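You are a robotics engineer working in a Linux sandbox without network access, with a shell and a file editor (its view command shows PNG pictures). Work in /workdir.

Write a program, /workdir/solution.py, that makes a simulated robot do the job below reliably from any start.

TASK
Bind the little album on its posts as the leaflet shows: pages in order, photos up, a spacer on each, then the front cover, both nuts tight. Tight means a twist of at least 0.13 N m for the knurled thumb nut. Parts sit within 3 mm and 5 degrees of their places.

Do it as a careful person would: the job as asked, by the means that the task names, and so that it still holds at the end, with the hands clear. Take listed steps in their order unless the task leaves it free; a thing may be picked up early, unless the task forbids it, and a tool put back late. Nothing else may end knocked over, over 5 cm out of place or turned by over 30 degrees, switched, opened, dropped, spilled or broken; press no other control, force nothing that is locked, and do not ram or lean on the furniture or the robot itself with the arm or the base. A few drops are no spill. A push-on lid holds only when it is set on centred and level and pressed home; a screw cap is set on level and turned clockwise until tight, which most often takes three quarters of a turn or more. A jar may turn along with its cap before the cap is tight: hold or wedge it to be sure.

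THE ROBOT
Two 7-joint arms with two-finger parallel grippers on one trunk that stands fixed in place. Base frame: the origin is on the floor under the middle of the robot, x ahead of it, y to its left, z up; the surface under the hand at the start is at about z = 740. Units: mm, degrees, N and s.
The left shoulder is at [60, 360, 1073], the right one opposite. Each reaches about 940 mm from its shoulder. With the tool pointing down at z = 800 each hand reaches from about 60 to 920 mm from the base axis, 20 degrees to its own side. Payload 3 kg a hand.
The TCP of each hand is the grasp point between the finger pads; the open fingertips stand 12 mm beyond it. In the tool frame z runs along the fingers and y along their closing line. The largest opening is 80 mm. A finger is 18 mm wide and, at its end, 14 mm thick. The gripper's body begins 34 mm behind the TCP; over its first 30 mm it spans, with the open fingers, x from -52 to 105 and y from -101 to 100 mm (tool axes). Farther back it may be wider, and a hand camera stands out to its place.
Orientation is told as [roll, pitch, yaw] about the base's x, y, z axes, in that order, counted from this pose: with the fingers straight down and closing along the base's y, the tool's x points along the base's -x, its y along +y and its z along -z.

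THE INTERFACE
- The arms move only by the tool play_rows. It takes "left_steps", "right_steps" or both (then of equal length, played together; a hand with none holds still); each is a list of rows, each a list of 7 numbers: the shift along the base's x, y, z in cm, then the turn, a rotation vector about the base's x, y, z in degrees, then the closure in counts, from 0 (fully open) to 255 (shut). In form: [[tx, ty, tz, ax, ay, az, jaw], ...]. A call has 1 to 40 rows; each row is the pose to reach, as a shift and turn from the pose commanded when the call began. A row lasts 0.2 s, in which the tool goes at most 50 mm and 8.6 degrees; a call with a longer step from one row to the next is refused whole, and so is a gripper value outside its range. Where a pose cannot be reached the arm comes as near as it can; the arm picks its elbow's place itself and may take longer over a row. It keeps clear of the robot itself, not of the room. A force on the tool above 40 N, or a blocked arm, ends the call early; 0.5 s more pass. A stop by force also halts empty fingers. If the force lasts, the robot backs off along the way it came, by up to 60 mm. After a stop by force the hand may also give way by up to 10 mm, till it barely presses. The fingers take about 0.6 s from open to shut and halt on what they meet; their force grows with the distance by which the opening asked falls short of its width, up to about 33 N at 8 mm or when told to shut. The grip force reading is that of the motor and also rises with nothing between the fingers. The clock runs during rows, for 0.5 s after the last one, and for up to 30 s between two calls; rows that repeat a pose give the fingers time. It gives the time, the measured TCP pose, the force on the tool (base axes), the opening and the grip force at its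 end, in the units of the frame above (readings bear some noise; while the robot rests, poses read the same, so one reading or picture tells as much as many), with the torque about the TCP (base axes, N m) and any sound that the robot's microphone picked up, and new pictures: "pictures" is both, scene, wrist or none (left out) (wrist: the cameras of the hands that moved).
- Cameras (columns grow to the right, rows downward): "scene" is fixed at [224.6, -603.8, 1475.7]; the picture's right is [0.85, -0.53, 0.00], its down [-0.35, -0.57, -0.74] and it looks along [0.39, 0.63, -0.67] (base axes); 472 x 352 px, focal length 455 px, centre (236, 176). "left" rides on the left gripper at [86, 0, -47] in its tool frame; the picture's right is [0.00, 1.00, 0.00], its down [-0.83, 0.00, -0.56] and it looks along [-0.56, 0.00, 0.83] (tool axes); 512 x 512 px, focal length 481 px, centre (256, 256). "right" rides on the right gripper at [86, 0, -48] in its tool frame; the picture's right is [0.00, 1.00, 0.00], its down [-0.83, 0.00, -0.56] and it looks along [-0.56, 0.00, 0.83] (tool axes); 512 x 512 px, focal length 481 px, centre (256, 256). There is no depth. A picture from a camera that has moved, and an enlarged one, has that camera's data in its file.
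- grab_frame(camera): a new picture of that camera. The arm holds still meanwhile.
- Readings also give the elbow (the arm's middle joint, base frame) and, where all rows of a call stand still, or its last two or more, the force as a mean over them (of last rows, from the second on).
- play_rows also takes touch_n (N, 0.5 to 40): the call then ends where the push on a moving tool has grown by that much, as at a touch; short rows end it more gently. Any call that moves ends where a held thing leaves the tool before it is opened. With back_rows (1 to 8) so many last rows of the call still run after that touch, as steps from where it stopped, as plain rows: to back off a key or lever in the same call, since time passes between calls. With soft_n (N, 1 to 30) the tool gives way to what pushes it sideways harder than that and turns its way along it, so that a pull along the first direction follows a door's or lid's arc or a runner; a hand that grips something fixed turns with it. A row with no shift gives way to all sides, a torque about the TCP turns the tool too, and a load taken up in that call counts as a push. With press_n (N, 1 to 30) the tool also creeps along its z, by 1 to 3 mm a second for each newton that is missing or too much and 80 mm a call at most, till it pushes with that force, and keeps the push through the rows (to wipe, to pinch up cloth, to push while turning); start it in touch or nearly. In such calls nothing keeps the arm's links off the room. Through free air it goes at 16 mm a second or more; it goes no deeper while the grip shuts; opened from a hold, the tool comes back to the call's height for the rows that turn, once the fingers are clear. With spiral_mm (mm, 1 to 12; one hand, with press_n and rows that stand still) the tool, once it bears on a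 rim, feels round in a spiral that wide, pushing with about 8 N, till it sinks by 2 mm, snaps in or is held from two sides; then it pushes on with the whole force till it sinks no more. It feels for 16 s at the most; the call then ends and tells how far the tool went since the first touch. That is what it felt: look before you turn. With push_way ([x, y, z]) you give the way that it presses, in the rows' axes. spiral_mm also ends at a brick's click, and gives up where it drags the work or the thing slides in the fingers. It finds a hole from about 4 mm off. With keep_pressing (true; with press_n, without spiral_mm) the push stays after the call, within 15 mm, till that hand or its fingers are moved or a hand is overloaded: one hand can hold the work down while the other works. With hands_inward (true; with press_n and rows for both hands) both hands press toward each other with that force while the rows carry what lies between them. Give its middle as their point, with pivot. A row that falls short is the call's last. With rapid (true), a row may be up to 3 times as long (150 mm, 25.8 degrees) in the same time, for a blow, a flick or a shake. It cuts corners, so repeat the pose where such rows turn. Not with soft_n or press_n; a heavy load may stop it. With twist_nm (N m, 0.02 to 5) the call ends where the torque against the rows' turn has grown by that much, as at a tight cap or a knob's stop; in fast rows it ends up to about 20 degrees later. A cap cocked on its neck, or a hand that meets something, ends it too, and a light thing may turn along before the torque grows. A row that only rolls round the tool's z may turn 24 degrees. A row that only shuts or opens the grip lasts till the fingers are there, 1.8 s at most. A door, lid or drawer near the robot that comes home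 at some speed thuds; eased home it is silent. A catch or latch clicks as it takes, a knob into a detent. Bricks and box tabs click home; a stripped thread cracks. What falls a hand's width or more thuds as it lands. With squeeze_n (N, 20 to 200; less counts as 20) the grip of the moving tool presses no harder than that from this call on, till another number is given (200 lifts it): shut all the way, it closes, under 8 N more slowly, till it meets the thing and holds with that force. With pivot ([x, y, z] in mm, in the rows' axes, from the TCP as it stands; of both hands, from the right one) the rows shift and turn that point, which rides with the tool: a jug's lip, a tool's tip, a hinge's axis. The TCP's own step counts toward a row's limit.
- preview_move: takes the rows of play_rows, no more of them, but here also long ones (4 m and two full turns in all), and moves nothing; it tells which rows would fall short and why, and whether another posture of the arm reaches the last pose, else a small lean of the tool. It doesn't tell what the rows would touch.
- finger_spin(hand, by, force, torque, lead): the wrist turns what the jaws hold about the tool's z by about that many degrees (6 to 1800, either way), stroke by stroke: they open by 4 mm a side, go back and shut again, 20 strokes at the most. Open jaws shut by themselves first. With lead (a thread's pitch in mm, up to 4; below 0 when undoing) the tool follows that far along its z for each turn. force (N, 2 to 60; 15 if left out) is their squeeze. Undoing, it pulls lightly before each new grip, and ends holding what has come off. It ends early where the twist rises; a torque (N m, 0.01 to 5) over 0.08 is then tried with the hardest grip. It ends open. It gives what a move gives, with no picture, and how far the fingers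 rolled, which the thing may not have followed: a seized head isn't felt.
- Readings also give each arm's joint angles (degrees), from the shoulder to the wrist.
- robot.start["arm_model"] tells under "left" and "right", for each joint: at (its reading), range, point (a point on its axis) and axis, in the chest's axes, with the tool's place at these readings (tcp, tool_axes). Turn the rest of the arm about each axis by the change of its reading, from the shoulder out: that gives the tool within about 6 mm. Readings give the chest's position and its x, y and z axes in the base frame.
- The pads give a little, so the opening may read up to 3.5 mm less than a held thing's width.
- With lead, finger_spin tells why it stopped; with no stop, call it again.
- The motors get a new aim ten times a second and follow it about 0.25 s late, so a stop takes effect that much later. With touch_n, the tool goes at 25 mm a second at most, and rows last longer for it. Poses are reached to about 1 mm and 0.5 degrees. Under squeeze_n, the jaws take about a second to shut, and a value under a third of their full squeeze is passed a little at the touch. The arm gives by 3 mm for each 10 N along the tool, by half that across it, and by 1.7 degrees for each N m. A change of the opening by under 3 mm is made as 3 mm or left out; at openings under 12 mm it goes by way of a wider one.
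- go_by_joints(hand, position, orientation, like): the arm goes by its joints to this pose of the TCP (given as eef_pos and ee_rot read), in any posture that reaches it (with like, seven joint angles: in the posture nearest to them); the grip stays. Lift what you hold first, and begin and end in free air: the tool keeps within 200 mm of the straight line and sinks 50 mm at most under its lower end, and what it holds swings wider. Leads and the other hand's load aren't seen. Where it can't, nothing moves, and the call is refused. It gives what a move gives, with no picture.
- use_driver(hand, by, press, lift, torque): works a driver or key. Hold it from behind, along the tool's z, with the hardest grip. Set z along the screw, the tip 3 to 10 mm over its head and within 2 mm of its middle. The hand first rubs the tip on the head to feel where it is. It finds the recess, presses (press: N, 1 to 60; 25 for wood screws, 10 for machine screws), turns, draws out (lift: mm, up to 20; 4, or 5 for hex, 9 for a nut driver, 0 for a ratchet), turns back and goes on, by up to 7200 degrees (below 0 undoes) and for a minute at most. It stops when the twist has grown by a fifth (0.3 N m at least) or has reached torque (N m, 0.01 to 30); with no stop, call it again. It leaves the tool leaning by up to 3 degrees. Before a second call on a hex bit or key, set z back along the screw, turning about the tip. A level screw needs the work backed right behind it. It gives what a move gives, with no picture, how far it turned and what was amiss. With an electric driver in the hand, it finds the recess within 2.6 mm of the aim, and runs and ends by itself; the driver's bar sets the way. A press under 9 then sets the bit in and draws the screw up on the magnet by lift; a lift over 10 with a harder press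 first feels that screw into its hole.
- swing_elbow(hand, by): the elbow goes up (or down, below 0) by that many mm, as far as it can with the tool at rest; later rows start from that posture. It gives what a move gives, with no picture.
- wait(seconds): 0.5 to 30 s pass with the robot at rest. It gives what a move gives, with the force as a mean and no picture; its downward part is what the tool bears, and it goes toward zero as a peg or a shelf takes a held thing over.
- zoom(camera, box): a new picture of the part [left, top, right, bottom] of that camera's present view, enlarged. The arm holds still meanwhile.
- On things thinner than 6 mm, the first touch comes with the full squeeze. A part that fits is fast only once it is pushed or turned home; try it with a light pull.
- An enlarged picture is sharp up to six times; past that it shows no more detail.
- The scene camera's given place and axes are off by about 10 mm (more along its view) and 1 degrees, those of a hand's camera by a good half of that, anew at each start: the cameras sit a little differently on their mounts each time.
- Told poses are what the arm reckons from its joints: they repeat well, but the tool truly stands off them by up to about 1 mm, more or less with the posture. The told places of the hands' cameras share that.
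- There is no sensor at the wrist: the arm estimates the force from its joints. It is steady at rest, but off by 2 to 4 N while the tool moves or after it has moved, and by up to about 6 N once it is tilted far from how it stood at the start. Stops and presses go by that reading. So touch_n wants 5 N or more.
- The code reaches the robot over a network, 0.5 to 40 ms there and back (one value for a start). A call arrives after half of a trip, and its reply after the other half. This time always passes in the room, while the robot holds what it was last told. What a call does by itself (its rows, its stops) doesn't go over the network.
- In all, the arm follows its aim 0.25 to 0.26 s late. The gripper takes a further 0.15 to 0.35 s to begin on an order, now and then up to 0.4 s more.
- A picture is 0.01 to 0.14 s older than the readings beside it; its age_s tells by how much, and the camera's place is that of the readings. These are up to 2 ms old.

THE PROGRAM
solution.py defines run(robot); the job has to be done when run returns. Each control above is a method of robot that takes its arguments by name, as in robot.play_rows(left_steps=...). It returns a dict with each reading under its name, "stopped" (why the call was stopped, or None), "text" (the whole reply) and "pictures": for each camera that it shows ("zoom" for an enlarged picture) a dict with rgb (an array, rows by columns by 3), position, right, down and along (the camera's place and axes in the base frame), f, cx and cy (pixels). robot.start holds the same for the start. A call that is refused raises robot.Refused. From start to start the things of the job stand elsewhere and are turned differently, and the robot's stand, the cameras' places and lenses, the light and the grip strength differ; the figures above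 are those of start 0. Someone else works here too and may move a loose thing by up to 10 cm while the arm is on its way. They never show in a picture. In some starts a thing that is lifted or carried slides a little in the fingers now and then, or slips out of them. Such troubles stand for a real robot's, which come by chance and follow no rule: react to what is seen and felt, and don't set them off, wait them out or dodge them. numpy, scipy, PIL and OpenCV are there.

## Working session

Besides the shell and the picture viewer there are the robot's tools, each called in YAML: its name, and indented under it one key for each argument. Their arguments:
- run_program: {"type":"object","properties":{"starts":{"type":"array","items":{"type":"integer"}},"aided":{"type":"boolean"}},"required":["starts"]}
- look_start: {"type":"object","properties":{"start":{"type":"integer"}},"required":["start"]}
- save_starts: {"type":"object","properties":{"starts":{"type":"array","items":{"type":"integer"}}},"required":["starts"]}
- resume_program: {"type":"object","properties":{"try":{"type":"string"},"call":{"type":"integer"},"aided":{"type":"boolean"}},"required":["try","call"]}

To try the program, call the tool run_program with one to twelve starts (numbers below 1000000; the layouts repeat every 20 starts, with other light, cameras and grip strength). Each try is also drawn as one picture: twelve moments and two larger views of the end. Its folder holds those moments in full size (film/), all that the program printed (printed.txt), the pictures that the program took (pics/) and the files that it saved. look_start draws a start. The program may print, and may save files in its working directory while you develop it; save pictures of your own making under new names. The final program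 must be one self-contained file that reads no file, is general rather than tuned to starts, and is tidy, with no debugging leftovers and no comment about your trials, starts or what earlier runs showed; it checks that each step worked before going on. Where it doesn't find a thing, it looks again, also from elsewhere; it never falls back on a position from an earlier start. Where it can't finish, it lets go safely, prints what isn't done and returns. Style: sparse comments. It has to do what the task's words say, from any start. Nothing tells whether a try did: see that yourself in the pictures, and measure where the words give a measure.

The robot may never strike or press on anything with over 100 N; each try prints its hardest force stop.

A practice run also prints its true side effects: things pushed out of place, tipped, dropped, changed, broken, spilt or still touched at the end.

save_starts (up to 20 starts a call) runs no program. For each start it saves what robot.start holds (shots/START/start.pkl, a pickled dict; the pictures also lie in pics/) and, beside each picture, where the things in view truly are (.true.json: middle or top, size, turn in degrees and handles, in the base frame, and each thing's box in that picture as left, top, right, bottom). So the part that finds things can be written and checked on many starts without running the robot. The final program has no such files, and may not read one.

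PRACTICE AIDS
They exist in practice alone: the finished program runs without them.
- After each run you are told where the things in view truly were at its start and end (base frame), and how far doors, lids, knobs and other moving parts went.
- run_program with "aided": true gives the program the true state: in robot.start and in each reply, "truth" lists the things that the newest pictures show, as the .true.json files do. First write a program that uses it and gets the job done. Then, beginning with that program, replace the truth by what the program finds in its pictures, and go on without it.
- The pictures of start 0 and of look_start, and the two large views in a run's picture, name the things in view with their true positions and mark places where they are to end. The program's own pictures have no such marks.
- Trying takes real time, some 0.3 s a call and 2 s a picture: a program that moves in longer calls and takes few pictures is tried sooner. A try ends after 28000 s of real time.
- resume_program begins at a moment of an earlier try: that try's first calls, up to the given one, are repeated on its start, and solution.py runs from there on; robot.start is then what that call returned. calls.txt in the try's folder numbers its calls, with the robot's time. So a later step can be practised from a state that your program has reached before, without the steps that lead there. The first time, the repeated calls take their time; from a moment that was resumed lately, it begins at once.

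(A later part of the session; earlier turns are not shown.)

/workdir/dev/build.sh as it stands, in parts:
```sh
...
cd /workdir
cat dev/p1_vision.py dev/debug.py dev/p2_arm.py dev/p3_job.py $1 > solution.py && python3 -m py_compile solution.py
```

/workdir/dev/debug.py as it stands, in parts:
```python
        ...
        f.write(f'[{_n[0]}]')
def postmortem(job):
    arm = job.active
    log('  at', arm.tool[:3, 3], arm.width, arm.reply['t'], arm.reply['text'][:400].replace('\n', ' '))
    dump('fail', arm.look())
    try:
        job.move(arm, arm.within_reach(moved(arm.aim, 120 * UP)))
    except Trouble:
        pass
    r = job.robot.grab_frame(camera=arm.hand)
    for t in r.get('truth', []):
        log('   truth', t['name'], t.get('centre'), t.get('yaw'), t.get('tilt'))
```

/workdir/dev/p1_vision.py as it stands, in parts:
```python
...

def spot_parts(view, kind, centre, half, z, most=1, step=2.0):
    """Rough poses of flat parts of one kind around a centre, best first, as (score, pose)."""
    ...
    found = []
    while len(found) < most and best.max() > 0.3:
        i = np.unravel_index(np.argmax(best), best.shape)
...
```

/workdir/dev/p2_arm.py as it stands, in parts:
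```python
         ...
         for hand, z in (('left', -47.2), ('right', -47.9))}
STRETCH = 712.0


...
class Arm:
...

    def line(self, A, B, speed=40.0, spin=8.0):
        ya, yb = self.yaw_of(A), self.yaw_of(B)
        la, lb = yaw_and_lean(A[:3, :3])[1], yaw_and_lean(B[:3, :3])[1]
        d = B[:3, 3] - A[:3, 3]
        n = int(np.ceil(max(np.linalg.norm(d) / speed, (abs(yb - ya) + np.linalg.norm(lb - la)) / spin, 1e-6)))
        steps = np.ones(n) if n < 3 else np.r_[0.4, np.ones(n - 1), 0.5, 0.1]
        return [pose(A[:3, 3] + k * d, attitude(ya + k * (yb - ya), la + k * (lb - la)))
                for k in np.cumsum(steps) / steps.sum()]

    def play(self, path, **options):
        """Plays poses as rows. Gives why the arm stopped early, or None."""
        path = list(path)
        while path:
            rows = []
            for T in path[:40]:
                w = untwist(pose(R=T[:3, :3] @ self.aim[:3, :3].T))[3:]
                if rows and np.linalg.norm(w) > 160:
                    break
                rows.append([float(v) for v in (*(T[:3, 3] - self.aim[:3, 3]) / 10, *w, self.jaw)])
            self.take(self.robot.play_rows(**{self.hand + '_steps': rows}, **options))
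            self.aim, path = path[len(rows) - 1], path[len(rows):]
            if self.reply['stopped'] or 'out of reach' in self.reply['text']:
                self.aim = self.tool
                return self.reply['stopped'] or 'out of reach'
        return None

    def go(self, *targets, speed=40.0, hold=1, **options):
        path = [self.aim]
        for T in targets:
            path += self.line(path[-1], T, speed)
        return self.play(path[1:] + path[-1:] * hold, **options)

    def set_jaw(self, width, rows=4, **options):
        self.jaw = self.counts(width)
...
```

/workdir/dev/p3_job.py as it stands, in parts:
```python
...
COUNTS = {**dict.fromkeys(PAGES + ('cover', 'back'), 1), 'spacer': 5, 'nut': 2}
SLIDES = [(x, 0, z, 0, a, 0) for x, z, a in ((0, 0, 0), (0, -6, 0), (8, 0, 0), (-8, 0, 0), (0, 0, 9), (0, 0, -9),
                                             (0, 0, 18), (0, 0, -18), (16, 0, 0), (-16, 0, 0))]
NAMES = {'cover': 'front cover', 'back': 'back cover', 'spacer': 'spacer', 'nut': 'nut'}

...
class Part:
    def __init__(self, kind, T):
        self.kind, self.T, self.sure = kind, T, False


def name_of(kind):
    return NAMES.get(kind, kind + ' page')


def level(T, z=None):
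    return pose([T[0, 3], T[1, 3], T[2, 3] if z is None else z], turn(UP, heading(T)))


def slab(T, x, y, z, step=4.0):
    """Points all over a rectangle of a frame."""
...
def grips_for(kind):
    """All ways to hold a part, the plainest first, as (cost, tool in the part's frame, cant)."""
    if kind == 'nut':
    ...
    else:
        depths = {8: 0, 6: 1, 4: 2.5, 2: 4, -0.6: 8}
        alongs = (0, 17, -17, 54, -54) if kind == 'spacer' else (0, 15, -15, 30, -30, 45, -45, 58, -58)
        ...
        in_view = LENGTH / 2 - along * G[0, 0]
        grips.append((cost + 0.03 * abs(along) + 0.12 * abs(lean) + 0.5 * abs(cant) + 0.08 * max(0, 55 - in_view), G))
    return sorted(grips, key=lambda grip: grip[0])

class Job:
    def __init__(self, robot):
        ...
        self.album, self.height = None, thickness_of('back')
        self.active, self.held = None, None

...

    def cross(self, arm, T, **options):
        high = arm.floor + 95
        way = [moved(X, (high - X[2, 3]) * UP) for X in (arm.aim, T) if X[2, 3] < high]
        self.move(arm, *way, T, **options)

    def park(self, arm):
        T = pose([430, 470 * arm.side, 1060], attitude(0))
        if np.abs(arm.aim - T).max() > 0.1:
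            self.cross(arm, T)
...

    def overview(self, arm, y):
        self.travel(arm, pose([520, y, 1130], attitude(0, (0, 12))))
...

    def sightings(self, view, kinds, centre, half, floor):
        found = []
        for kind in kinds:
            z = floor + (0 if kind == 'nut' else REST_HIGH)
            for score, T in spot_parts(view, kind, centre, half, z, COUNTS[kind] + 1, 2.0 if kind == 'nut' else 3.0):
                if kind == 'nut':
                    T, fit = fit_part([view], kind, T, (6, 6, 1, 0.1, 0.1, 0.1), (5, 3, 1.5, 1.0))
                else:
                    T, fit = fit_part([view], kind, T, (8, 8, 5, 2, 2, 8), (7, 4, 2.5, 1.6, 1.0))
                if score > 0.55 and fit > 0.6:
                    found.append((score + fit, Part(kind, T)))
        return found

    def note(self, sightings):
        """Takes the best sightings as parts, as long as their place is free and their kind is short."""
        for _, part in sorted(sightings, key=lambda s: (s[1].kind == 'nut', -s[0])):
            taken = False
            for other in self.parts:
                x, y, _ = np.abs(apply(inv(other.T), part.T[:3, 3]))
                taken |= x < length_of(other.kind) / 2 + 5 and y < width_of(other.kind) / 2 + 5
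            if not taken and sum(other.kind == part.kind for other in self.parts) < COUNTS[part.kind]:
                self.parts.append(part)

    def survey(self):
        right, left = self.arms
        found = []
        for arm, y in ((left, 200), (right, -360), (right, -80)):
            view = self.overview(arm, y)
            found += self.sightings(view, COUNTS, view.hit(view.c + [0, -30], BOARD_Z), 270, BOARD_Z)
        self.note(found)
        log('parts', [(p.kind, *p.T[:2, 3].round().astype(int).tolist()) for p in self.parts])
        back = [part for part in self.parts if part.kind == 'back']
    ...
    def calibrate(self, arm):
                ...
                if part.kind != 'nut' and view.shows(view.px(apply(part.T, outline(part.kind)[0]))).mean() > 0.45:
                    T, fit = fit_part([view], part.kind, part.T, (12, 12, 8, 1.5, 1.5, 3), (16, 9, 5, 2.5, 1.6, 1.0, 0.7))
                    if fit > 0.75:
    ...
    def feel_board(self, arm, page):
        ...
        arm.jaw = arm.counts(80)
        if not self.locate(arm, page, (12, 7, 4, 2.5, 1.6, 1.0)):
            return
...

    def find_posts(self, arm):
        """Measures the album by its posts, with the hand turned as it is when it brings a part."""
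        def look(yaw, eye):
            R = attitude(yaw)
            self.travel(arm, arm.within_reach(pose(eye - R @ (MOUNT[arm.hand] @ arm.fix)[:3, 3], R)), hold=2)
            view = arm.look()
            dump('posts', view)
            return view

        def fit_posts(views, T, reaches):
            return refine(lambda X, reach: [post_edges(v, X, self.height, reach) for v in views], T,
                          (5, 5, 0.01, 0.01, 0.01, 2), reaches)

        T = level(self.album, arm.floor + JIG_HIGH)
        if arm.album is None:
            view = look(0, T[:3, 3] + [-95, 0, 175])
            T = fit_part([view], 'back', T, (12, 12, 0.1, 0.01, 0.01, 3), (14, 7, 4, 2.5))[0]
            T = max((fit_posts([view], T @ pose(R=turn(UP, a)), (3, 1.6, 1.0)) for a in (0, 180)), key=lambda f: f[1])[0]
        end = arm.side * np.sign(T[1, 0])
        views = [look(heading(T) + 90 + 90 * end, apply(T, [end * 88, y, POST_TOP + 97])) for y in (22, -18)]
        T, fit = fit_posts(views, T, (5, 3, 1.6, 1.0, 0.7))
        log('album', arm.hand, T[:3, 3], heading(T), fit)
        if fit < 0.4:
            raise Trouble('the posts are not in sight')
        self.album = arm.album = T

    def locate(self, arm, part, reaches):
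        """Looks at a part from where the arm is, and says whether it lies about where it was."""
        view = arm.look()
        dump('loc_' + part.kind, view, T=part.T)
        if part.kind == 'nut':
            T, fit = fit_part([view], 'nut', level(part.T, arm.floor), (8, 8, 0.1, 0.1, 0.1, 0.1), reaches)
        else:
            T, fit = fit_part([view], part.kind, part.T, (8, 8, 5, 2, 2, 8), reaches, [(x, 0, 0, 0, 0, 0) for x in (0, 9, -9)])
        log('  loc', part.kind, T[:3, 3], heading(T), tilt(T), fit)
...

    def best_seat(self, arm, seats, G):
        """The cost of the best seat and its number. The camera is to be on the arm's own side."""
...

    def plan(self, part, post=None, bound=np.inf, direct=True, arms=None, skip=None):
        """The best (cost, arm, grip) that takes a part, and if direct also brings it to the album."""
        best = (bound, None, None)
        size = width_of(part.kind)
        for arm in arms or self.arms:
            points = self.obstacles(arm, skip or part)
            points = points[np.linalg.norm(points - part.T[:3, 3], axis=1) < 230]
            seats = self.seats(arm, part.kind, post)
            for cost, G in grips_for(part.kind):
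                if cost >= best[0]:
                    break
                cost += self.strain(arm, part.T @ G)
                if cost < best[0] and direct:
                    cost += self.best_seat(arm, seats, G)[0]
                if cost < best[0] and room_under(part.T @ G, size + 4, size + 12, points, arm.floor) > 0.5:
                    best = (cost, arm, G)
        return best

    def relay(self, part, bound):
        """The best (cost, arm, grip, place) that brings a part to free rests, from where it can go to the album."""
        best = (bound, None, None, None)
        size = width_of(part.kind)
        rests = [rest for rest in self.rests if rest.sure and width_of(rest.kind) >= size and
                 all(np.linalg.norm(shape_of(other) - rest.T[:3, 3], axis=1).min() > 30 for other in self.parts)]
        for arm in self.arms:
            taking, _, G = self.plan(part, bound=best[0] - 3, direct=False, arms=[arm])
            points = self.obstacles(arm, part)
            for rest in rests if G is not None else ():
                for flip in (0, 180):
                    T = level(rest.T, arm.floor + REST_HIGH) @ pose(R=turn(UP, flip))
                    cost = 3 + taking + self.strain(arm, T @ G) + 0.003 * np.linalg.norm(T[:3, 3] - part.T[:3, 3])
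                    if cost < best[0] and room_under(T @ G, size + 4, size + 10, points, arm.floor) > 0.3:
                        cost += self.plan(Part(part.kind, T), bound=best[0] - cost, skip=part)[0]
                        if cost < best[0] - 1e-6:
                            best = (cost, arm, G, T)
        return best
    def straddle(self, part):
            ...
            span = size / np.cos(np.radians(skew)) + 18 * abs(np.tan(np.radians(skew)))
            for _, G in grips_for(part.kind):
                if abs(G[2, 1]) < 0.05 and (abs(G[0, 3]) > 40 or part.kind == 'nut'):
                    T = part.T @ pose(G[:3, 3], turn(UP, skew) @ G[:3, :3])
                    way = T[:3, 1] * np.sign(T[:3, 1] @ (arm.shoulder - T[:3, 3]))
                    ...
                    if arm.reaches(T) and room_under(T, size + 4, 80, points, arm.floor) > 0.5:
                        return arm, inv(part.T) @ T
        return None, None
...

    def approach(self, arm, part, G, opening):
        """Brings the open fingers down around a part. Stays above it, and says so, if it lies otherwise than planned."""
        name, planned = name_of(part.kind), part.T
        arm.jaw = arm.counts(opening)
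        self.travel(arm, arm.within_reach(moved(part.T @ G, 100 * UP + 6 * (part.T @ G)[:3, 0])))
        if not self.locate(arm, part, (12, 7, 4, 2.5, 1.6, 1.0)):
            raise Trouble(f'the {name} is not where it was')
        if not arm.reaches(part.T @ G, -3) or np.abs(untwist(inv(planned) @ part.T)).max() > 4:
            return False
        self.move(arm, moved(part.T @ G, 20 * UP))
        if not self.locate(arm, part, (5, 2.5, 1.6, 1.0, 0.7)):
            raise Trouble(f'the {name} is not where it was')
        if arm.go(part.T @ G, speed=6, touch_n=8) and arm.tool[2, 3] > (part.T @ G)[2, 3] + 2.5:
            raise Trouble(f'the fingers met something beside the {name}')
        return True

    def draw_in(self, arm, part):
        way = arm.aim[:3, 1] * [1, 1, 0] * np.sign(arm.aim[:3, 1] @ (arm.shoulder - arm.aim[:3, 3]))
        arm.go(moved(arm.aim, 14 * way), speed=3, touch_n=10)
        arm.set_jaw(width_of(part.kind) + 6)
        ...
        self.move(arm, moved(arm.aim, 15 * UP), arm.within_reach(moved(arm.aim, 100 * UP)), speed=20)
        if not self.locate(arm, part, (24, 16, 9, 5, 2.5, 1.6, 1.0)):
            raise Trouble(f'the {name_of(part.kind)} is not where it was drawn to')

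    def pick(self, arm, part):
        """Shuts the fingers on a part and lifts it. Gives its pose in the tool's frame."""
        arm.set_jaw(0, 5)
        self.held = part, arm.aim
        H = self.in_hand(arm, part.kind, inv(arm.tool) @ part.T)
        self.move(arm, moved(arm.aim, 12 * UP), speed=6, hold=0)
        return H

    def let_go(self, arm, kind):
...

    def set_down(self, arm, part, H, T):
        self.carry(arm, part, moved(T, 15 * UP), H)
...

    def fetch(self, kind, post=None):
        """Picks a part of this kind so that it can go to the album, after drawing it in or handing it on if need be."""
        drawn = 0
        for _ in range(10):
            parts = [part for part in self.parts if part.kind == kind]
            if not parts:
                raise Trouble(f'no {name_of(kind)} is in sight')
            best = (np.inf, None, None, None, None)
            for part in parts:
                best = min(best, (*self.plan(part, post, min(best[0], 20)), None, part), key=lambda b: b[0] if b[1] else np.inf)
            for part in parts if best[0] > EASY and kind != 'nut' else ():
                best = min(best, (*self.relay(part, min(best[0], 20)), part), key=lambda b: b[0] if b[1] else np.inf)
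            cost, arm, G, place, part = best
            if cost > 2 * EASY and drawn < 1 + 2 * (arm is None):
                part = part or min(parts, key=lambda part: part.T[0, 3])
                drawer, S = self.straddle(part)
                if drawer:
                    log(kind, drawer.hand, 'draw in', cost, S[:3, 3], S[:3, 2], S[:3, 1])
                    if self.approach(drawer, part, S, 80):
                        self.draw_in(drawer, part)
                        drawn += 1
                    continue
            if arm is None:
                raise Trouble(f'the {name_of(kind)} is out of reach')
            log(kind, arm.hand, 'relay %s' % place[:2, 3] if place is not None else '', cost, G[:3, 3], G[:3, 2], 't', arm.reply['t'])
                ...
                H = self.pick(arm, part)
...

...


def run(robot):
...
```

```bash
cd /workdir && python3 - <<'E'
import sys; sys.path.insert(0,'dev')
from ed import Ed
a=Ed('p2_arm.py')
a.method('line','''
    def line(self, A, B, speed=40.0, spin=8.0):
        """Poses from A to B, drawn toward the shoulder where the straight way is out of reach."""
        ya, yb = self.yaw_of(A), self.yaw_of(B)
        la, lb = yaw_and_lean(A[:3, :3])[1], yaw_and_lean(B[:3, :3])[1]
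        d = B[:3, 3] - A[:3, 3]
        n = int(np.ceil(max(np.linalg.norm(d) / speed, (abs(yb - ya) + np.linalg.norm(lb - la)) / spin, 1e-6)))
        steps = np.ones(n) if n < 3 else np.r_[0.4, np.ones(n - 1), 0.5, 0.1]
        limit = max(STRETCH, self.posture(A)[0], self.posture(B)[0]) + 0.5
        path = []
        for k in np.cumsum(steps) / steps.sum():
            T = pose(A[:3, 3] + k * d, attitude(ya + k * (yb - ya), la + k * (lb - la)))
            path.append(moved(T, max(0, self.posture(T)[0] - limit) * unit((self.shoulder - T[:3, 3]) * [1, 1, 0])))
        return path
''')
a.method('play','''
    def play(self, path, **options):
        """Plays poses as rows. Gives why the arm did not get to the last one, or None."""
        path = list(path)
        while path:
            rows = []
            for T in path[:40]:
                w = untwist(pose(R=T[:3, :3] @ self.aim[:3, :3].T))[3:]
                if rows and np.linalg.norm(w) > 160:
                    break
                rows.append([float(v) for v in (*(T[:3, 3] - self.aim[:3, 3]) / 10, *w, self.jaw)])
            try:
                self.take(self.robot.play_rows(**{self.hand + '_steps': rows}, **options))
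            except self.robot.Refused as refusal:
                return str(refusal)
            self.aim, path = path[len(rows) - 1], path[len(rows):]
            short = 'out of reach' in self.reply['text'] and np.abs(untwist(inv(self.aim) @ self.tool)).max() > 2
            if self.reply['stopped'] or short:
                self.aim = self.tool
                if self.reply['stopped'] or not path:
                    return self.reply['stopped'] or SHORT
                path = self.line(self.aim, path[0]) + path[1:]
        return None
''')
a.sub("STRETCH = 712.0","STRETCH = 712.0\nSHORT = 'out of reach'")
a.save()

j=Ed('p3_job.py')
j.sub('''SLIDES = [(x, 0, z, 0, a, 0) for x, z, a in ((0, 0, 0), (0, -6, 0), (8, 0, 0), (-8, 0, 0), (0, 0, 9), (0, 0, -9),
                                             (0, 0, 18), (0, 0, -18), (16, 0, 0), (-16, 0, 0))]
''','')
j.sub('''        self.kind, self.T, self.sure = kind, T, False
''','''        self.kind, self.T, self.sure = kind, T, False

    def grasp(self, G):
        """The tool's pose for a grip. Where the part slopes across its width, the hand stays upright."""
        return upright(self.T, self.kind) @ G


def upright(T, kind):
    """A part's pose, rolled level about its length and lowered to its lower edge."""
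    slope = np.arctan2(T[2, 1], T[2, 2])
    return moved(T @ pose(R=turn([1, 0, 0], -np.degrees(slope))), -abs(np.sin(slope)) * width_of(kind) / 2 * UP)
''')
j.sub('''"""All ways to hold a part, the plainest first, as (cost, tool in the part's frame, cant)."""''','''"""All ways to hold a part, the plainest first, as (cost, tool in the part's frame, whether it is deep)."""''')
j.sub('''        grips.append((cost + 0.03 * abs(along) + 0.12 * abs(lean) + 0.5 * abs(cant) + 0.08 * max(0, 55 - in_view), G))
''','''        cost += 0.03 * abs(along) + 0.12 * abs(lean) + 0.5 * abs(cant) + 0.08 * max(0, 55 - in_view)
        grips.append((cost, G, kind == 'nut' or under > 1))
''')
j.sub("depths = {8: 0, 6: 1, 4: 2.5, 2: 4, -0.6: 8}","depths = {8: 0, 6: 1, 4: 2.5, 2: 4, 0.5: 6, -0.6: 8}")
j.sub("self.active, self.held = None, None","self.active, self.target, self.held = None, None, None\n        self.stack = ['back']")
j.method('cross','''
    def cross(self, arm, T, **options):
        high = arm.floor + 95
        way = [moved(X, (high - X[2, 3]) * UP) for X in (arm.aim, T) if X[2, 3] < high]
        stop = arm.go(*way, T, **options)
        if stop and stop != SHORT:
            raise Trouble(f'the {arm.hand} arm stopped: {stop[:110]}')
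''')
j.method('overview','''
    def overview(self, arm, x, y):
        self.travel(arm, pose([x, y, 1130], attitude(0, (0, 12))))
        view = arm.look()
        dump('over', view)
        if arm.grey is None:
            arm.grey = view.grey
        return view
''')
j.method('sightings','''
    def sightings(self, view, kinds, centre, half, floor):
        found = []
        for kind in kinds:
            z = floor + (0 if kind == 'nut' else REST_HIGH)
            for score, T in spot_parts(view, kind, centre, half, z, COUNTS[kind] + 1, 2.0 if kind == 'nut' else 3.0):
                if kind == 'nut':
                    T, fit = fit_part([view], kind, T, (6, 6, 1, 0.1, 0.1, 0.1), (5, 3, 1.5, 1.0))
                else:
                    T, fit = fit_part([view], kind, T, (8, 8, 8, 3, 3, 8), (7, 4, 2.5, 1.6, 1.0))
                if score > 0.55 and fit > 0.6:
                    found.append((score + fit, Part(kind, T)))
        return found
''')
j.method('note','''
    def note(self, sightings):
        """Takes the best sightings as the loose parts. A part that was not seen is still reckoned where it was."""
        fresh = [part for _, part in sorted(sightings, key=lambda s: (s[1].kind == 'nut', -s[0]))]
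        old, self.parts = self.parts, []
        for part in fresh + old:
            others = self.parts + [Part('back', self.album)] if self.album is not None else self.parts
            taken = False
            for other in others:
                x, y, _ = np.abs(apply(inv(other.T), part.T[:3, 3]))
                if part.kind == 'nut' or other.kind == 'back':
                    taken |= x < length_of(other.kind) / 2 + 5 and y < width_of(other.kind) / 2 + 5
                elif other.kind == part.kind:
                    taken |= x < 60 and y < width_of(other.kind) / 2 + 5 and abs(other.T[:3, 0] @ part.T[:3, 0]) > 0.97
            have = sum(other.kind.split()[0] == part.kind.split()[0] for other in self.parts)
            if not taken and have + self.stack.count(part.kind.split()[0]) < COUNTS[part.kind.split()[0]]:
                self.parts.append(part)
''')
j.method('survey','''
    def survey(self, shift=(0, 0)):
        """Looks over the whole board. Gives the sightings of the back cover."""
        right, left = self.arms
        kinds = [kind for kind in COUNTS if self.stack.count(kind) < COUNTS[kind]] + ['back'] * (self.album is None)
        spots = [(left, 520, 200), (right, 520, -360), (right, 520, -80)]
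        if self.album is not None:
            x, y = self.album[:2, 3] + [-130, 0]
            spots = [(left, x, y + 270), (left if y > -50 else right, x, y), (right, x, y - 270)]
        found = []
        for arm, x, y in spots:
            view = self.overview(arm, x + shift[0], y + shift[1])
            found += self.sightings(view, kinds, view.hit(view.c + [0, -30], arm.floor), 270, arm.floor)
        backs = [s for s in found if s[1].kind == 'back']
        if backs:
            self.album = level(max(backs, key=lambda s: s[0])[1].T, BOARD_Z + JIG_HIGH)
        self.note([s for s in found if s[1].kind != 'back'])
        log('parts', [(p.kind, *p.T[:3, 3].round().astype(int).tolist()) for p in self.parts])
''')
j.sub('''"""Looks over the whole board. Gives the sightings of the back cover."""''','''"""Looks over the whole board for the parts that are still loose."""''')
j.sub("T, fit = fit_part([view], part.kind, part.T, (12, 12, 8, 1.5, 1.5, 3), (16, 9, 5, 2.5, 1.6, 1.0, 0.7))",
      "T, fit = fit_part([view], part.kind, part.T, (12, 12, 8, 1.5, 1.5, 3), COARSE, (35, 35, 15, 0, 0, 4))")
j.method('find_posts','''
    def find_posts(self, arm):
        """Measures the album by its posts, with the hand turned as it is when it brings a part."""
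        def stand(yaw, eye):
            R = attitude(yaw)
            return arm.within_reach(pose(eye - R @ (MOUNT[arm.hand] @ arm.fix)[:3, 3], R))

        def look(T):
            self.travel(arm, T, hold=2)
            view = arm.look()
            dump('posts', view)
            return view

        def fit_posts(views, T, reaches):
            return refine(lambda X, reach: [post_edges(v, X, self.height, reach) for v in views], T,
                          (5, 5, 0.01, 0.01, 0.01, 2), reaches)

        T = level(self.album, arm.floor + JIG_HIGH)
        if all(other.album is None for other in self.arms):
            view = look(stand(0, T[:3, 3] + [-95, 0, 175]))
            T = fit_part([view], 'back', T, (12, 12, 0.1, 0.01, 0.01, 3), COARSE, (30, 30, 0, 0, 0, 5))[0]
            T = max((fit_posts([view], T @ pose(R=turn(UP, a)), (3, 1.6, 1.0)) for a in (0, 180)), key=lambda f: f[1])[0]
        end = arm.side * np.sign(T[1, 0])
        for away in (88, 100, 76):
            stands = [stand(heading(T) + 90 + 90 * end, apply(T, [end * away, y, POST_TOP + 97])) for y in (22, -18)]
            if tilt(stands[0]) > 24:
                return
            found, fit = fit_posts([look(X) for X in stands], T, (5, 3, 1.6, 1.0, 0.7))
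            log('album', arm.hand, found[:3, 3], heading(found), fit, tilt(stands[0]))
            if fit > 0.4:
                self.album = arm.album = found
                return
        raise Trouble('the posts are not in sight')
''')
j.method('locate','''
    def locate(self, arm, part, reaches=COARSE):
        """Looks at a part from where the arm is, and says whether it lies about where it was."""
        view = arm.look()
        dump('loc_' + part.kind, view, T=part.T)
        if part.kind == 'nut':
            T, fit = fit_part([view], 'nut', level(part.T), (8, 8, 0.1, 0.1, 0.1, 0.1), reaches, (35, 35, 0, 0, 0, 0))
        else:
            T, fit = fit_part([view], part.kind, part.T, (8, 8, 5, 3, 3, 8), reaches, (35, 35, 8, 0, 0, 25))
        log('  loc', part.kind, T[:3, 3], heading(T), tilt(T), fit)
        if fit > 0.55:
            part.T = level(T) if tilt(T) < 2.5 else T
            for rest in self.rests:
                if rest.kind == part.kind and not rest.sure and np.linalg.norm(rest.T[:3, 3] - T[:3, 3]) < 8:
                    rest.T, rest.sure = level(T), True
        return fit > 0.55
''')
j.method('in_hand','''
    def in_hand(self, arm, part):
        """The pose of the held part in the tool's frame."""
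        kind, name = part.kind, name_of(part.kind)
        if abs(arm.width + 1.0 - width_of(kind)) > 3.5:
            raise Trouble(f'the {name} is not in the fingers')
        view = arm.look()
        dump('held_' + kind, view, H=self.held)
        T0 = view.tool @ self.held
        if kind == 'nut':
            T, fit = fit_part([view], kind, T0, (2, 2, 0.7, 3, 3, 0.1), (4, 2.5, 1.5, 1.0), (8, 0.5, 6, 0, 0, 0))
        else:
            roll = np.degrees(np.arcsin(abs(self.held[2, 1])))
            T, fit = fit_part([view], kind, T0, (6, 1, 3, 0.7 + 0.2 * roll, 4, 0.3), FINE, (35, 0.5, 9, 1 + roll, 25, 0.5))
        log('  held', untwist(inv(T0) @ T), fit, arm.width)
        if fit < 0.4:
            raise Trouble(f'the {name} is not seen well in the fingers')
        self.held = inv(view.tool) @ T
        if np.abs(untwist(inv(T0) @ T))[[0, 4]].max() > 10:
            raise Trouble(f'the {name} slid in the fingers')
        return self.held
''')
j.method('best_seat','''
    def best_seat(self, arm, seats, G, start):
        """The cost of the best seat and its number. The camera is to be on the arm's own side."""
        costs = []
        for T in seats:
            X = T @ G
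            turned = 1 - arm.side * X[1, 0]
            if len(seats) > 2 or turned < 1:
                costs.append(self.strain(arm, X) + turned + 0.6 * (1 - X[:3, 0] @ start[:3, 0]))
            else:
                costs.append(np.inf)
        return min(costs), int(np.argmin(costs))
''')
j.method('plan','''
    def plan(self, part, post=None, bound=np.inf, direct=True, arms=None, skip=None):
        """The best (cost, arm, grip) that takes a part, and if direct also brings it to the album."""
        best = (bound, None, None)
        size, frame = width_of(part.kind), part.grasp(np.eye(4))
        for arm in arms or self.arms:
            if direct and (arm.album is None or abs(part.T[2, 1]) > 0.06):
                continue
            points = self.obstacles(arm, skip or part)
            points = points[np.linalg.norm(points - part.T[:3, 3], axis=1) < 230]
            seats = self.seats(arm, part.kind, post) if direct else None
            for cost, G, deep in grips_for(part.kind):
                if cost >= best[0]:
                    break
                T = frame @ G
                cost += self.strain(arm, T) if deep or not direct else np.inf
                if cost < best[0] and direct:
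                    cost += self.best_seat(arm, seats, G, T)[0]
                if cost < best[0] and room_under(T, size + 4, size + 12, points, arm.floor) > 0.3:
                    best = (cost, arm, G)
        return best

    def places(self, arm, part):
        """The poses in which a part can lie on a free pair of rests."""
        others = [shape_of(other) for other in self.parts if other is not part]
        rests = [rest for rest in self.rests if rest.sure and width_of(rest.kind) >= width_of(part.kind) and
                 all(np.any(np.abs(apply(inv(rest.T), P))[:, :2] > [80, width_of(part.kind) / 2 + 22], axis=1).all()
                     for P in others)]
        return [level(rest.T, arm.floor + REST_HIGH) @ pose(R=turn(UP, flip)) for rest in rests for flip in (0, 180)]
''')
j.method('relay','''
    def relay(self, part, bound):
        """The best (cost, arm, grip, place) that brings a part to free rests, from where it can go to the album."""
        best = (bound, None, None, None)
        size = width_of(part.kind)
        for arm in self.arms:
            taking, _, G = self.plan(part, bound=best[0] - 3, direct=False, arms=[arm])
            points = self.obstacles(arm, part)
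            for T in self.places(arm, part) if G is not None else ():
                cost = 3 + taking + self.strain(arm, T @ G) + 0.004 * np.linalg.norm(T[:3, 3] - part.T[:3, 3])
                cost += 0.3 * (1 - T[:3, 0] @ part.T[:3, 0])
                if cost < best[0] and room_under(T @ G, size + 4, size + 10, points, arm.floor) > 0.3:
                    onward, other, _ = self.plan(Part(part.kind, T), bound=best[0] - cost, skip=part)
                    if other:
                        best = (cost + onward, arm, G, T)
        return best
''')
j.sub("for _, G in grips_for(part.kind):","for _, G, _ in grips_for(part.kind):")
j.sub("T = part.T @ pose(G[:3, 3], turn(UP, skew) @ G[:3, :3])","T = part.grasp(pose(G[:3, 3], turn(UP, skew) @ G[:3, :3]))")
j.sub("return arm, inv(part.T) @ T","return arm, inv(part.grasp(np.eye(4))) @ T")
j.method('approach','''
    def approach(self, arm, part, G, opening):
        """Brings the open fingers down around a part. Stays above it, and says so, if it lies otherwise than planned."""
        name, planned, self.target = name_of(part.kind), part.T, part
        arm.jaw = arm.counts(opening)
        self.travel(arm, arm.within_reach(moved(part.grasp(G), 100 * UP + 6 * part.grasp(G)[:3, 0])))
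        for height in (20, 0):
            if not self.locate(arm, part):
                raise Trouble(f'the {name} is not where it was')
            T = part.grasp(G)
            if not arm.reaches(T, -3) or np.abs(untwist(inv(planned) @ part.T)).max() > 4:
                return False
            if height:
                self.move(arm, moved(T, height * UP))
        T = moved(T, max(0, 0.3 - room_under(T, opening, opening, np.empty((0, 3)), arm.floor)) * UP)
        if arm.go(T, speed=6, touch_n=8) and arm.tool[2, 3] > T[2, 3] + 2.5:
            raise Trouble(f'the fingers met something beside the {name}')
        return True
''')
j.sub("if not self.locate(arm, part, (24, 16, 9, 5, 2.5, 1.6, 1.0)):","if not self.locate(arm, part):")
j.sub("if not self.locate(arm, page, (12, 7, 4, 2.5, 1.6, 1.0)):","if not self.locate(arm, page):")
j.method('pick','''
    def pick(self, arm, part):
        """Shuts the fingers on a part and lifts it."""
        arm.set_jaw(0, 5, squeeze_n=200)
        self.held = inv(arm.tool) @ part.T
        self.in_hand(arm, part)
        self.move(arm, moved(arm.aim, 12 * UP), speed=6, hold=0)
''')
j.method('set_down','''
    def set_down(self, arm, part, T, look=True):
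        def steady():
            return inv(arm.tool) @ upright(arm.tool @ self.held, part.kind) if abs(self.held[2, 1]) > 0.11 else self.held

        self.carry(arm, part, moved(T, 15 * UP) @ inv(steady()))
        if look:
            self.in_hand(arm, part)
        end = moved(T, 0.5 * UP) @ inv(steady())
        room = room_under(end, width_of(part.kind), width_of(part.kind) + 10, self.obstacles(arm, part), arm.floor)
        arm.go(moved(end, np.clip(0.5 - room, 0, 15) * UP), speed=4, touch_n=6)
        part.T = T
        self.let_go(arm, part.kind)
''')
j.method('carry','''
    def carry(self, arm, part, T):
        """Brings the tool with a held part to a pose, as low over the board as the things on it allow."""
        points, shape, size = self.obstacles(arm, part), shape_of(Part(part.kind, self.held)), width_of(part.kind)
        path = [arm.aim] + arm.line(arm.aim, T, 14, 7)
        need = []
        for X in path:
            P = apply(X, shape)
            near = cKDTree(P[:, :2]).query(points[:, :2], distance_upper_bound=16)[0] < np.inf
            need.append(max(points[near, 2].max(initial=arm.floor + REST_HIGH) + 13 - P[:, 2].min(),
                            6 - room_under(X, size, size, points, arm.floor), 0))
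        i = np.arange(len(path))
        lifts = (np.minimum(need, 110) - 12 * np.abs(i[:, None] - i)).max(1)
        path = [moved(X, lift * UP) for X, lift in zip(path, lifts)]
        stop = arm.play(arm.line(arm.aim, path[0], 14) + path[1:] + arm.line(path[-1], T, 14) + [T])
        if stop:
            raise Trouble(f'the {arm.hand} arm stopped: {stop[:110]}')
''')
j.method('thread','''
    def thread(self, arm, part):
        """Lowers a held page, spacer or cover over both posts and lets it go just above the stack."""
        kind = part.kind
        seats = self.seats(arm, kind)
        seat = seats[self.best_seat(arm, seats, inv(self.held), arm.aim)[1]]
        tips = moved(seat, (POST_TOP - self.height) * UP)
        holes = [(x, hole_y(kind), 0) for x in (-HOLE_X, HOLE_X)]
        self.carry(arm, part, moved(tips, 14 * UP) @ inv(self.held))
        for _ in range(3):
            H = self.in_hand(arm, part)
            self.home_in(arm, moved(tips, 2.5 * UP) @ inv(H), apply(H, holes), 0.45)
            end = seat @ inv(H)
            under = arm.album[2, 3] + self.height + PHOTO * (kind == 'spacer')
            posts = apply(arm.album, [(x, hole_y('back'), POST_TOP) for x in (-HOLE_X, HOLE_X)])
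            drop = max(0, 1.0 - room_under(end, width_of(kind), width_of(kind) + 10, posts, under))
            way = POST_TOP + 2.5 - self.height - drop
            start = arm.aim
            stop = arm.go(moved(start, -min(way, 10) * UP), speed=2.5, touch_n=8)
            slid = np.abs(apply(self.in_hand(arm, part), holes) - apply(H, holes)).max()
            log('  enter', stop and stop[:60], slid, drop, arm.force)
            if not stop and slid < 2:
                stop = way > 10 and arm.go(moved(start, -way * UP), speed=5, touch_n=12)
                left = (arm.tool @ self.held)[2, 3] - seat[2, 3]
                log('  down', stop and stop[:60], left, arm.force)
                if left < drop + 4:
                    break
            self.move(arm, moved(start, 10 * UP), speed=8)
        else:
            self.doubt = True
            raise Trouble(f'the {name_of(kind)} does not go on the posts')
        self.let_go(arm, kind)
        part.T = seat
        view = arm.look()
        dump('seat_' + kind, view, T=seat)
        T, fit = fit_part([view], kind, seat, (2, 2, 3, 2, 2, 2), FINE, (2, 2, 6, 5, 3, 1))
        log('  seat', untwist(inv(seat) @ T), fit)
        if fit < 0.4 or not self.seated(seat, T):
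            raise Trouble(f'the {name_of(kind)} is not seen flat on the stack')

    @staticmethod
    def seated(seat, T):
        off = np.abs(untwist(inv(seat) @ T))
        return off[:2].max() < 2.5 and off[2] < 3 and off[3:].max() < 4
''')
j.method('set_nut','''
    def set_nut(self, arm, part, post):
        seats = self.seats(arm, 'nut', post)
        seat = seats[self.best_seat(arm, seats, inv(self.held), arm.aim)[1]]
        tip = moved(seat, 5 * UP)
        self.carry(arm, part, moved(tip, 14 * UP) @ inv(self.held))
        for _ in range(3):
            H = self.in_hand(arm, part)
            self.home_in(arm, moved(tip, 2.5 * UP) @ inv(H), H[None, :3, 3], 0.3)
            start = arm.aim
            stop = arm.go(moved(start, -10 * UP), speed=1.5, touch_n=6)
            depth = tip[2, 3] - (arm.tool @ H)[2, 3]
            log('  nut on', stop and stop[:60], depth, arm.force)
            if depth > 3:
                break
            self.move(arm, moved(start, 10 * UP), speed=8)
        else:
            self.doubt = True
            raise Trouble('the nut does not go on its post')
        arm.set_jaw(2 * NUT_R + 12)
        self.held = None
        part.T = self.nut_on_post(arm, seat)
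''')
j.method('fetch','''
    def fetch(self, kind, post=None):
        """Picks a part of this kind so that it can go to the album, after drawing it in or handing it on if need be."""
        for _ in range(12):
            parts = [part for part in self.parts if part.kind == kind]
            if not parts:
                raise Trouble(f'no {name_of(kind)} is in sight')
            cost, arm, G, place, part = 25, None, None, None, min(parts, key=lambda part: part.T[0, 3])
            for other in parts:
                option = self.plan(other, post, cost)
                if option[1]:
                    (cost, arm, G), part = option, other
            for other in parts if cost > EASY and kind != 'nut' else ():
                option = self.relay(other, cost)
                if option[1]:
                    (cost, arm, G, place), part = option, other
            if arm is None:
                arm, G = self.straddle(part)
                if arm is None:
                    raise Trouble(f'the {name_of(kind)} is out of reach')
                log(kind, arm.hand, 'draw in', cost, G[:3, 3], G[:3, 2], G[:3, 1])
                if self.approach(arm, part, G, 80):
                    self.draw_in(arm, part)
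                continue
            log(kind, arm.hand, 'relay %s' % place[:2, 3] if place is not None else '', cost, G[:3, 3], G[:3, 2], 't', arm.reply['t'])
            if self.approach(arm, part, G, width_of(kind) + 12):
                self.pick(arm, part)
                if place is None:
                    return arm, part
                self.set_down(arm, part, place)
        raise Trouble(f'the {name_of(kind)} could not be picked up')

    # Recovering

    def put_back(self, arm, part):
        """Lays a held part on the nearest free rests, or else where it was taken from."""
        here = arm.tool @ self.held
        if np.linalg.norm((here - self.album)[:2, 3]) < 110:
            self.move(arm, moved(arm.aim, max(0, self.album[2, 3] + POST_TOP + 14 - here[2, 3]) * UP), speed=8)
        places = [T for T in self.places(arm, part) if part.kind != 'nut' and arm.reaches(T @ inv(self.held))]
        T = min(places, default=level(part.T),
                key=lambda T: np.linalg.norm((T - here)[:3, 3]) + 150 * (1 - T[:3, 0] @ here[:3, 0]))
        self.set_down(arm, part, T, look=False)

    def free_hand(self):
        """Leaves the working hand empty, open and above everything. Says whether a part was laid down."""
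        arm, part, laid = self.active, self.target, False
        if self.held is not None and arm.width > 2.5:
            try:
                self.put_back(arm, part)
                laid = True
            except Trouble:
                pass
        if self.held is not None:
            part.T = level(arm.tool @ self.held, arm.floor)
            self.held = None
        if part is not None and arm.width < width_of(part.kind) + 8:
            arm.set_jaw(width_of(part.kind) + 10)
        arm.go(arm.within_reach(moved(arm.aim, max(0, arm.floor + 110 - arm.aim[2, 3]) * UP)), speed=15)
        return laid

    def look_round(self, spot):
        """Three pictures of a spot on the board, from different sides."""
        arm = min(self.arms, key=lambda arm: np.linalg.norm(arm.shoulder[:2] - spot[:2]) - 40 * (arm is self.active))
        arm.jaw = arm.counts(80)
        views = []
        for yaw in (0, -60, 60):
            R = attitude(yaw)
            self.travel(arm, arm.within_reach(pose([spot[0], spot[1], arm.floor + 230] + 60 * R[:, 0], R)), hold=2)
            views.append(arm.look())
            dump('round', views[-1], spot=spot)
        return arm, views

    def search(self, part):
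        """Looks for a part in any pose around where it was last known. Says whether it was found."""
        arm, views = self.look_round(part.T[:3, 3])
        kind = part.kind.split()[0]
        known = [other.T for other in self.parts if other is not part and other.kind == kind]
        best = (0.0, None, None)
        for face in [kind] + [UNDERSIDE[kind]] * (kind in UNDERSIDE):
            seeds = [T for _, T in spot_parts(views[0], face, part.T[:3, 3], 150, arm.floor + 5, 3, 3.0, 0.12)]
            for seed in seeds + [level(part.T, arm.floor + 5)]:
                if kind == 'nut':
                    starts = hunt(views, face, level(seed, arm.floor + 20), (25, 25, 22, 0, 0, 0), 3000, 2)
                else:
                    starts = hunt(views, face, level(seed, arm.floor + 28), (35, 35, 30, 55, 45, 180), 12000, 4)
                for score, T in starts:
                    if all(np.linalg.norm((T - other)[:3, 3]) > 12 for other in known) and score + 1 > best[0]:
                        sigma = (5, 5, 5, 0.1, 0.1, 0.1) if kind == 'nut' else (8, 8, 8, 8, 8, 8)
                        T, fit = fit_part(views, face, T, sigma, COARSE)
                        if fit > 0.45 and score > 0.4 and score + fit > best[0]:
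                            best = (score + fit, face, T)
        if best[1]:
            part.kind, part.T = best[1:]
            log('  found', part.kind, part.T[:3, 3], heading(part.T), tilt(part.T), best[0])
        return best[1] is not None

    def on_posts(self, part, post):
        """Whether a part's holes are round the posts."""
        xs = (post,) if part.kind == 'nut' else (-HOLE_X, HOLE_X)
        holes = apply(inv(self.album) @ part.T, [(0 if part.kind == 'nut' else x, hole_y(part.kind), 0) for x in xs])
        off = np.abs(holes[np.argsort(holes[:, 0])] - [(x, hole_y('back'), 0) for x in xs])
        facing = part.kind in ('spacer', 'nut') or part.T[:3, 0] @ self.album[:3, 0] > 0
        return facing and off[:, :2].max() < 3 and off[:, 2].max() < POST_TOP - 1.5

    def recover(self, kind, post, attempt):
        """Finds out where things are after a mishap. Gives the part if it has come to sit on the posts."""
        laid, part = self.free_hand(), self.target
        if self.doubt:
            self.doubt = False
            self.find_posts(self.active)
        if laid:
            return None
        if part is not None and self.search(part):
            if part.kind == kind and self.on_posts(part, post):
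                return part
            if attempt < 2:
                return None
        elif part is not None:
            self.parts.remove(part)
        self.survey([(0, 0), (60, 70), (-60, -70)][attempt % 3])
        return None

    # The job

    def add(self, kind, post=None):
        """Puts the next part on the posts, and tries again after a mishap."""
        for attempt in range(8):
            self.target = None
            try:
                arm, part = self.fetch(kind, post)
                if kind == 'nut':
                    self.set_nut(arm, part, post)
                else:
                    self.thread(arm, part)
                break
            except Trouble as trouble:
                print(f'Trying again: {trouble}.')
                log('TROUBLE', trouble)
                postmortem(self)
                part = self.recover(kind, post, attempt)
                if part:
                    break
        else:
            raise Trouble(f'the {name_of(kind)} could not be put on')
        self.parts.remove(part)
        self.stack.append(kind)
        self.height += thickness_of(kind) * (kind != 'nut')
        self.target = None
        return part
''')
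j.method('bind','''
    def bind(self):
        for shift in ((0, 0), (80, 70), (-80, -70)):
            self.survey(shift)
            if self.album is not None and len(self.parts) > 8:
                break
        else:
            raise Trouble('the album or its parts are not in sight')
        near, far = sorted(self.arms, key=lambda arm: np.linalg.norm(arm.shoulder - self.album[:3, 3]))
        pages = self.read_leaflet(self.arms[0])
        for arm in self.arms:
            self.calibrate(arm)
        self.survey()
        self.rests = [Part(part.kind, level(part.T, near.floor + REST_HIGH)) for part in self.parts if part.kind != 'nut']
        for arm in (near, far):
            self.find_posts(arm)
        for kind in [kind for page in pages for kind in (page, 'spacer')] + ['cover']:
            self.add(kind)
        for post in (-HOLE_X, HOLE_X):
            nut = self.add('nut', post)
            self.tighten(self.active, nut.T)
''')
j.sub("self.stack = ['back']","self.stack, self.doubt = ['back'], False")
j.sub("        postmortem(job)\n","")
j.sub("return NAMES.get(kind, kind + ' page')","return NAMES.get(kind.split()[0], kind.split()[0] + ' page')")
j.save()
v=Ed('p1_vision.py')
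v.sub("def spot_parts(view, kind, centre, half, z, most=1, step=2.0):","def spot_parts(view, kind, centre, half, z, most, step, least=0.3):")
v.sub("best.max() > 0.3","best.max() > least")
v.save()
d=Ed('debug.py')
d.func('postmortem','''
def postmortem(job):
    arm = job.active
    log('  at', arm.tool[:3, 3], arm.width, arm.reply['t'], str(arm.reply['stopped'])[:200])
    job.robot.wait(seconds=1)
    r = job.robot.grab_frame(camera=arm.hand)
    dump('fail', arm.view_of(r['pictures'][arm.hand]))
    for t in r.get('truth', []):
        if job.target and (job.target.kind.split()[0] in t['name']):
            log('   truth', t['name'], t.get('centre'), t.get('yaw'), t.get('tilt'))
''')
d.save()
p=Ed('plan_test.py')
p.sub("job.pick=lambda arm,part:None","job.pick=lambda arm,part:None")
p.sub("def set_down(arm,part,H,T)","def set_down(arm,part,T)")
p.sub("arm,part,H=job.fetch","arm,part=job.fetch")
p.sub("for r in job.rests: r.sure=True","for r in job.rests: r.sure=True\n    if k==1: job.arms[1].album=None")
p.save()
E
dev/build.sh && python3 dev/plan_test.py 1 4 6 7 12 | cut -c1-130; python3 -m pyflakes solution.py 2>&1 | head
```

```text
layout 1 (745, -170)
   [855.  40.] green left draw in 25 [-60.52  -7.19   8.83] [ 0.42  0.11 -0.9 ] [ 0.17 -0.98 -0.04]
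   [848.32  39.36] green left relay [635.  40.] 11.3 [-59.97   0.     5.54] [ 0.44 -0.   -0.9 ] t 0.0
   [805. 155.] spacer left relay [635.  40.] 5.9 [0. 0. 4.] [ 0.  0. -1.] t 0.0
   [805. 210.] spacer left relay [635.  40.] 5.9 [0. 0. 4.] [ 0.  0. -1.] t 0.0
   [ 855. -380.] cover right  3.5 [ 0.   -0.19  6.  ] [ 0.    0.04 -1.  ] t 0.0
   nut right 60 [-0.87 -0.5   0.  ] [ 0.  0. -1.]
   nut right 60 [-0.87 -0.5   0.  ] [ 0.  0. -1.]
   time 8
layout 4 (695, -170)
   [805.  40.] green left  9.7 [-59.39   0.     5.78] [ 0.31  0.   -0.95] t 0.0
   [755. 155.] spacer right  5.7 [-54.42   0.     3.96] [ 0.21 -0.   -0.98] t 0.0
   [755. 210.] spacer left relay [695.  40.] 5.6 [0. 0. 4.] [ 0.  0. -1.] t 0.0
   nut right 60 [-0.87 -0.5   0.  ] [ 0.  0. -1.]
   nut right 60 [-0.87 -0.5   0.  ] [ 0.  0. -1.]
   time 7
layout 6 (745, -20)
   [615. -20.] spacer right  5.0 [18.24 -0.    5.8 ] [-0.31  0.   -0.95] t 0.0
   [ 805. -345.] spacer right  5.2 [-18.24   0.     5.8 ] [ 0.31  0.   -0.95] t 0.0
   [855. 190.] green left  7.4 [-0.68 -0.56  7.94] [ 0.1   0.09 -0.99] t 0.0
   [ 805. -400.] spacer right  5.2 [-18.24   0.     5.8 ] [ 0.31  0.   -0.95] t 0.0
   [805. 305.] spacer left  8.5 [-18.25  -0.51   7.85] [ 0.21  0.09 -0.97] t 0.0
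   [745. 190.] pink left  3.2 [-15.52   0.     3.95] [ 0.21  0.   -0.98] t 0.0
   [805. 360.] spacer left  8.5 [-18.25  -0.51   7.85] [ 0.21  0.09 -0.97] t 0.0
   [ 855. -230.] cover right  4.8 [15.44 -0.18  5.97] [-0.1   0.04 -0.99] t 0.0
   nut left 40 [-0.86  0.49 -0.16] [ 0.14 -0.08 -0.99]
   nut right 45 [-0.86 -0.5  -0.05] [ 0.05  0.03 -1.  ]
   time 19
layout 7 (745, -70)
   [855. 140.] green left  11.4 [-31.77  -0.72   9.78] [ 0.21  0.09 -0.97] t 0.0
   [805. 255.] spacer left relay [635. 140.] 6.9 [0. 0. 4.] [ 0.  0. -1.] t 0.0
   [745. 140.] pink left  7.9 [-46.39   0.     5.78] [ 0.31  0.   -0.95] t 0.0
   [805. 310.] spacer left relay [635. 140.] 7.0 [0. 0. 4.] [ 0.  0. -1.] t 0.0
   [ 855. -280.] cover right  3.6 [ 0.   -0.19  6.  ] [ 0.    0.04 -1.  ] t 0.0
   nut right 40 [-0.85 -0.49 -0.21] [ 0.18  0.1  -0.98]
   nut right 60 [-0.87 -0.5   0.  ] [ 0.  0. -1.]
   time 16
layout 12 (645, -170)
   [705. 155.] spacer right  3.9 [-17.42   0.     3.96] [ 0.21  0.   -0.98] t 0.0
   [705. 210.] spacer left  5.6 [-18.24   0.     5.8 ] [ 0.31  0.   -0.95] t 0.0
   nut right 60 [-0.87 -0.5   0.  ] [ 0.  0. -1.]
   nut right 60 [-0.87 -0.5   0.  ] [ 0.  0. -1.]
   time 3
python3.13: No module named pyflakes
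```

```bash
cd /workdir && dev/build.sh && wc -l solution.py && ls runs | tail -3 && grep -n "def " dev/p3_job.py | wc -l
```

```text
1549 solution.py
014_start27
015_start27
016_start27
64
```

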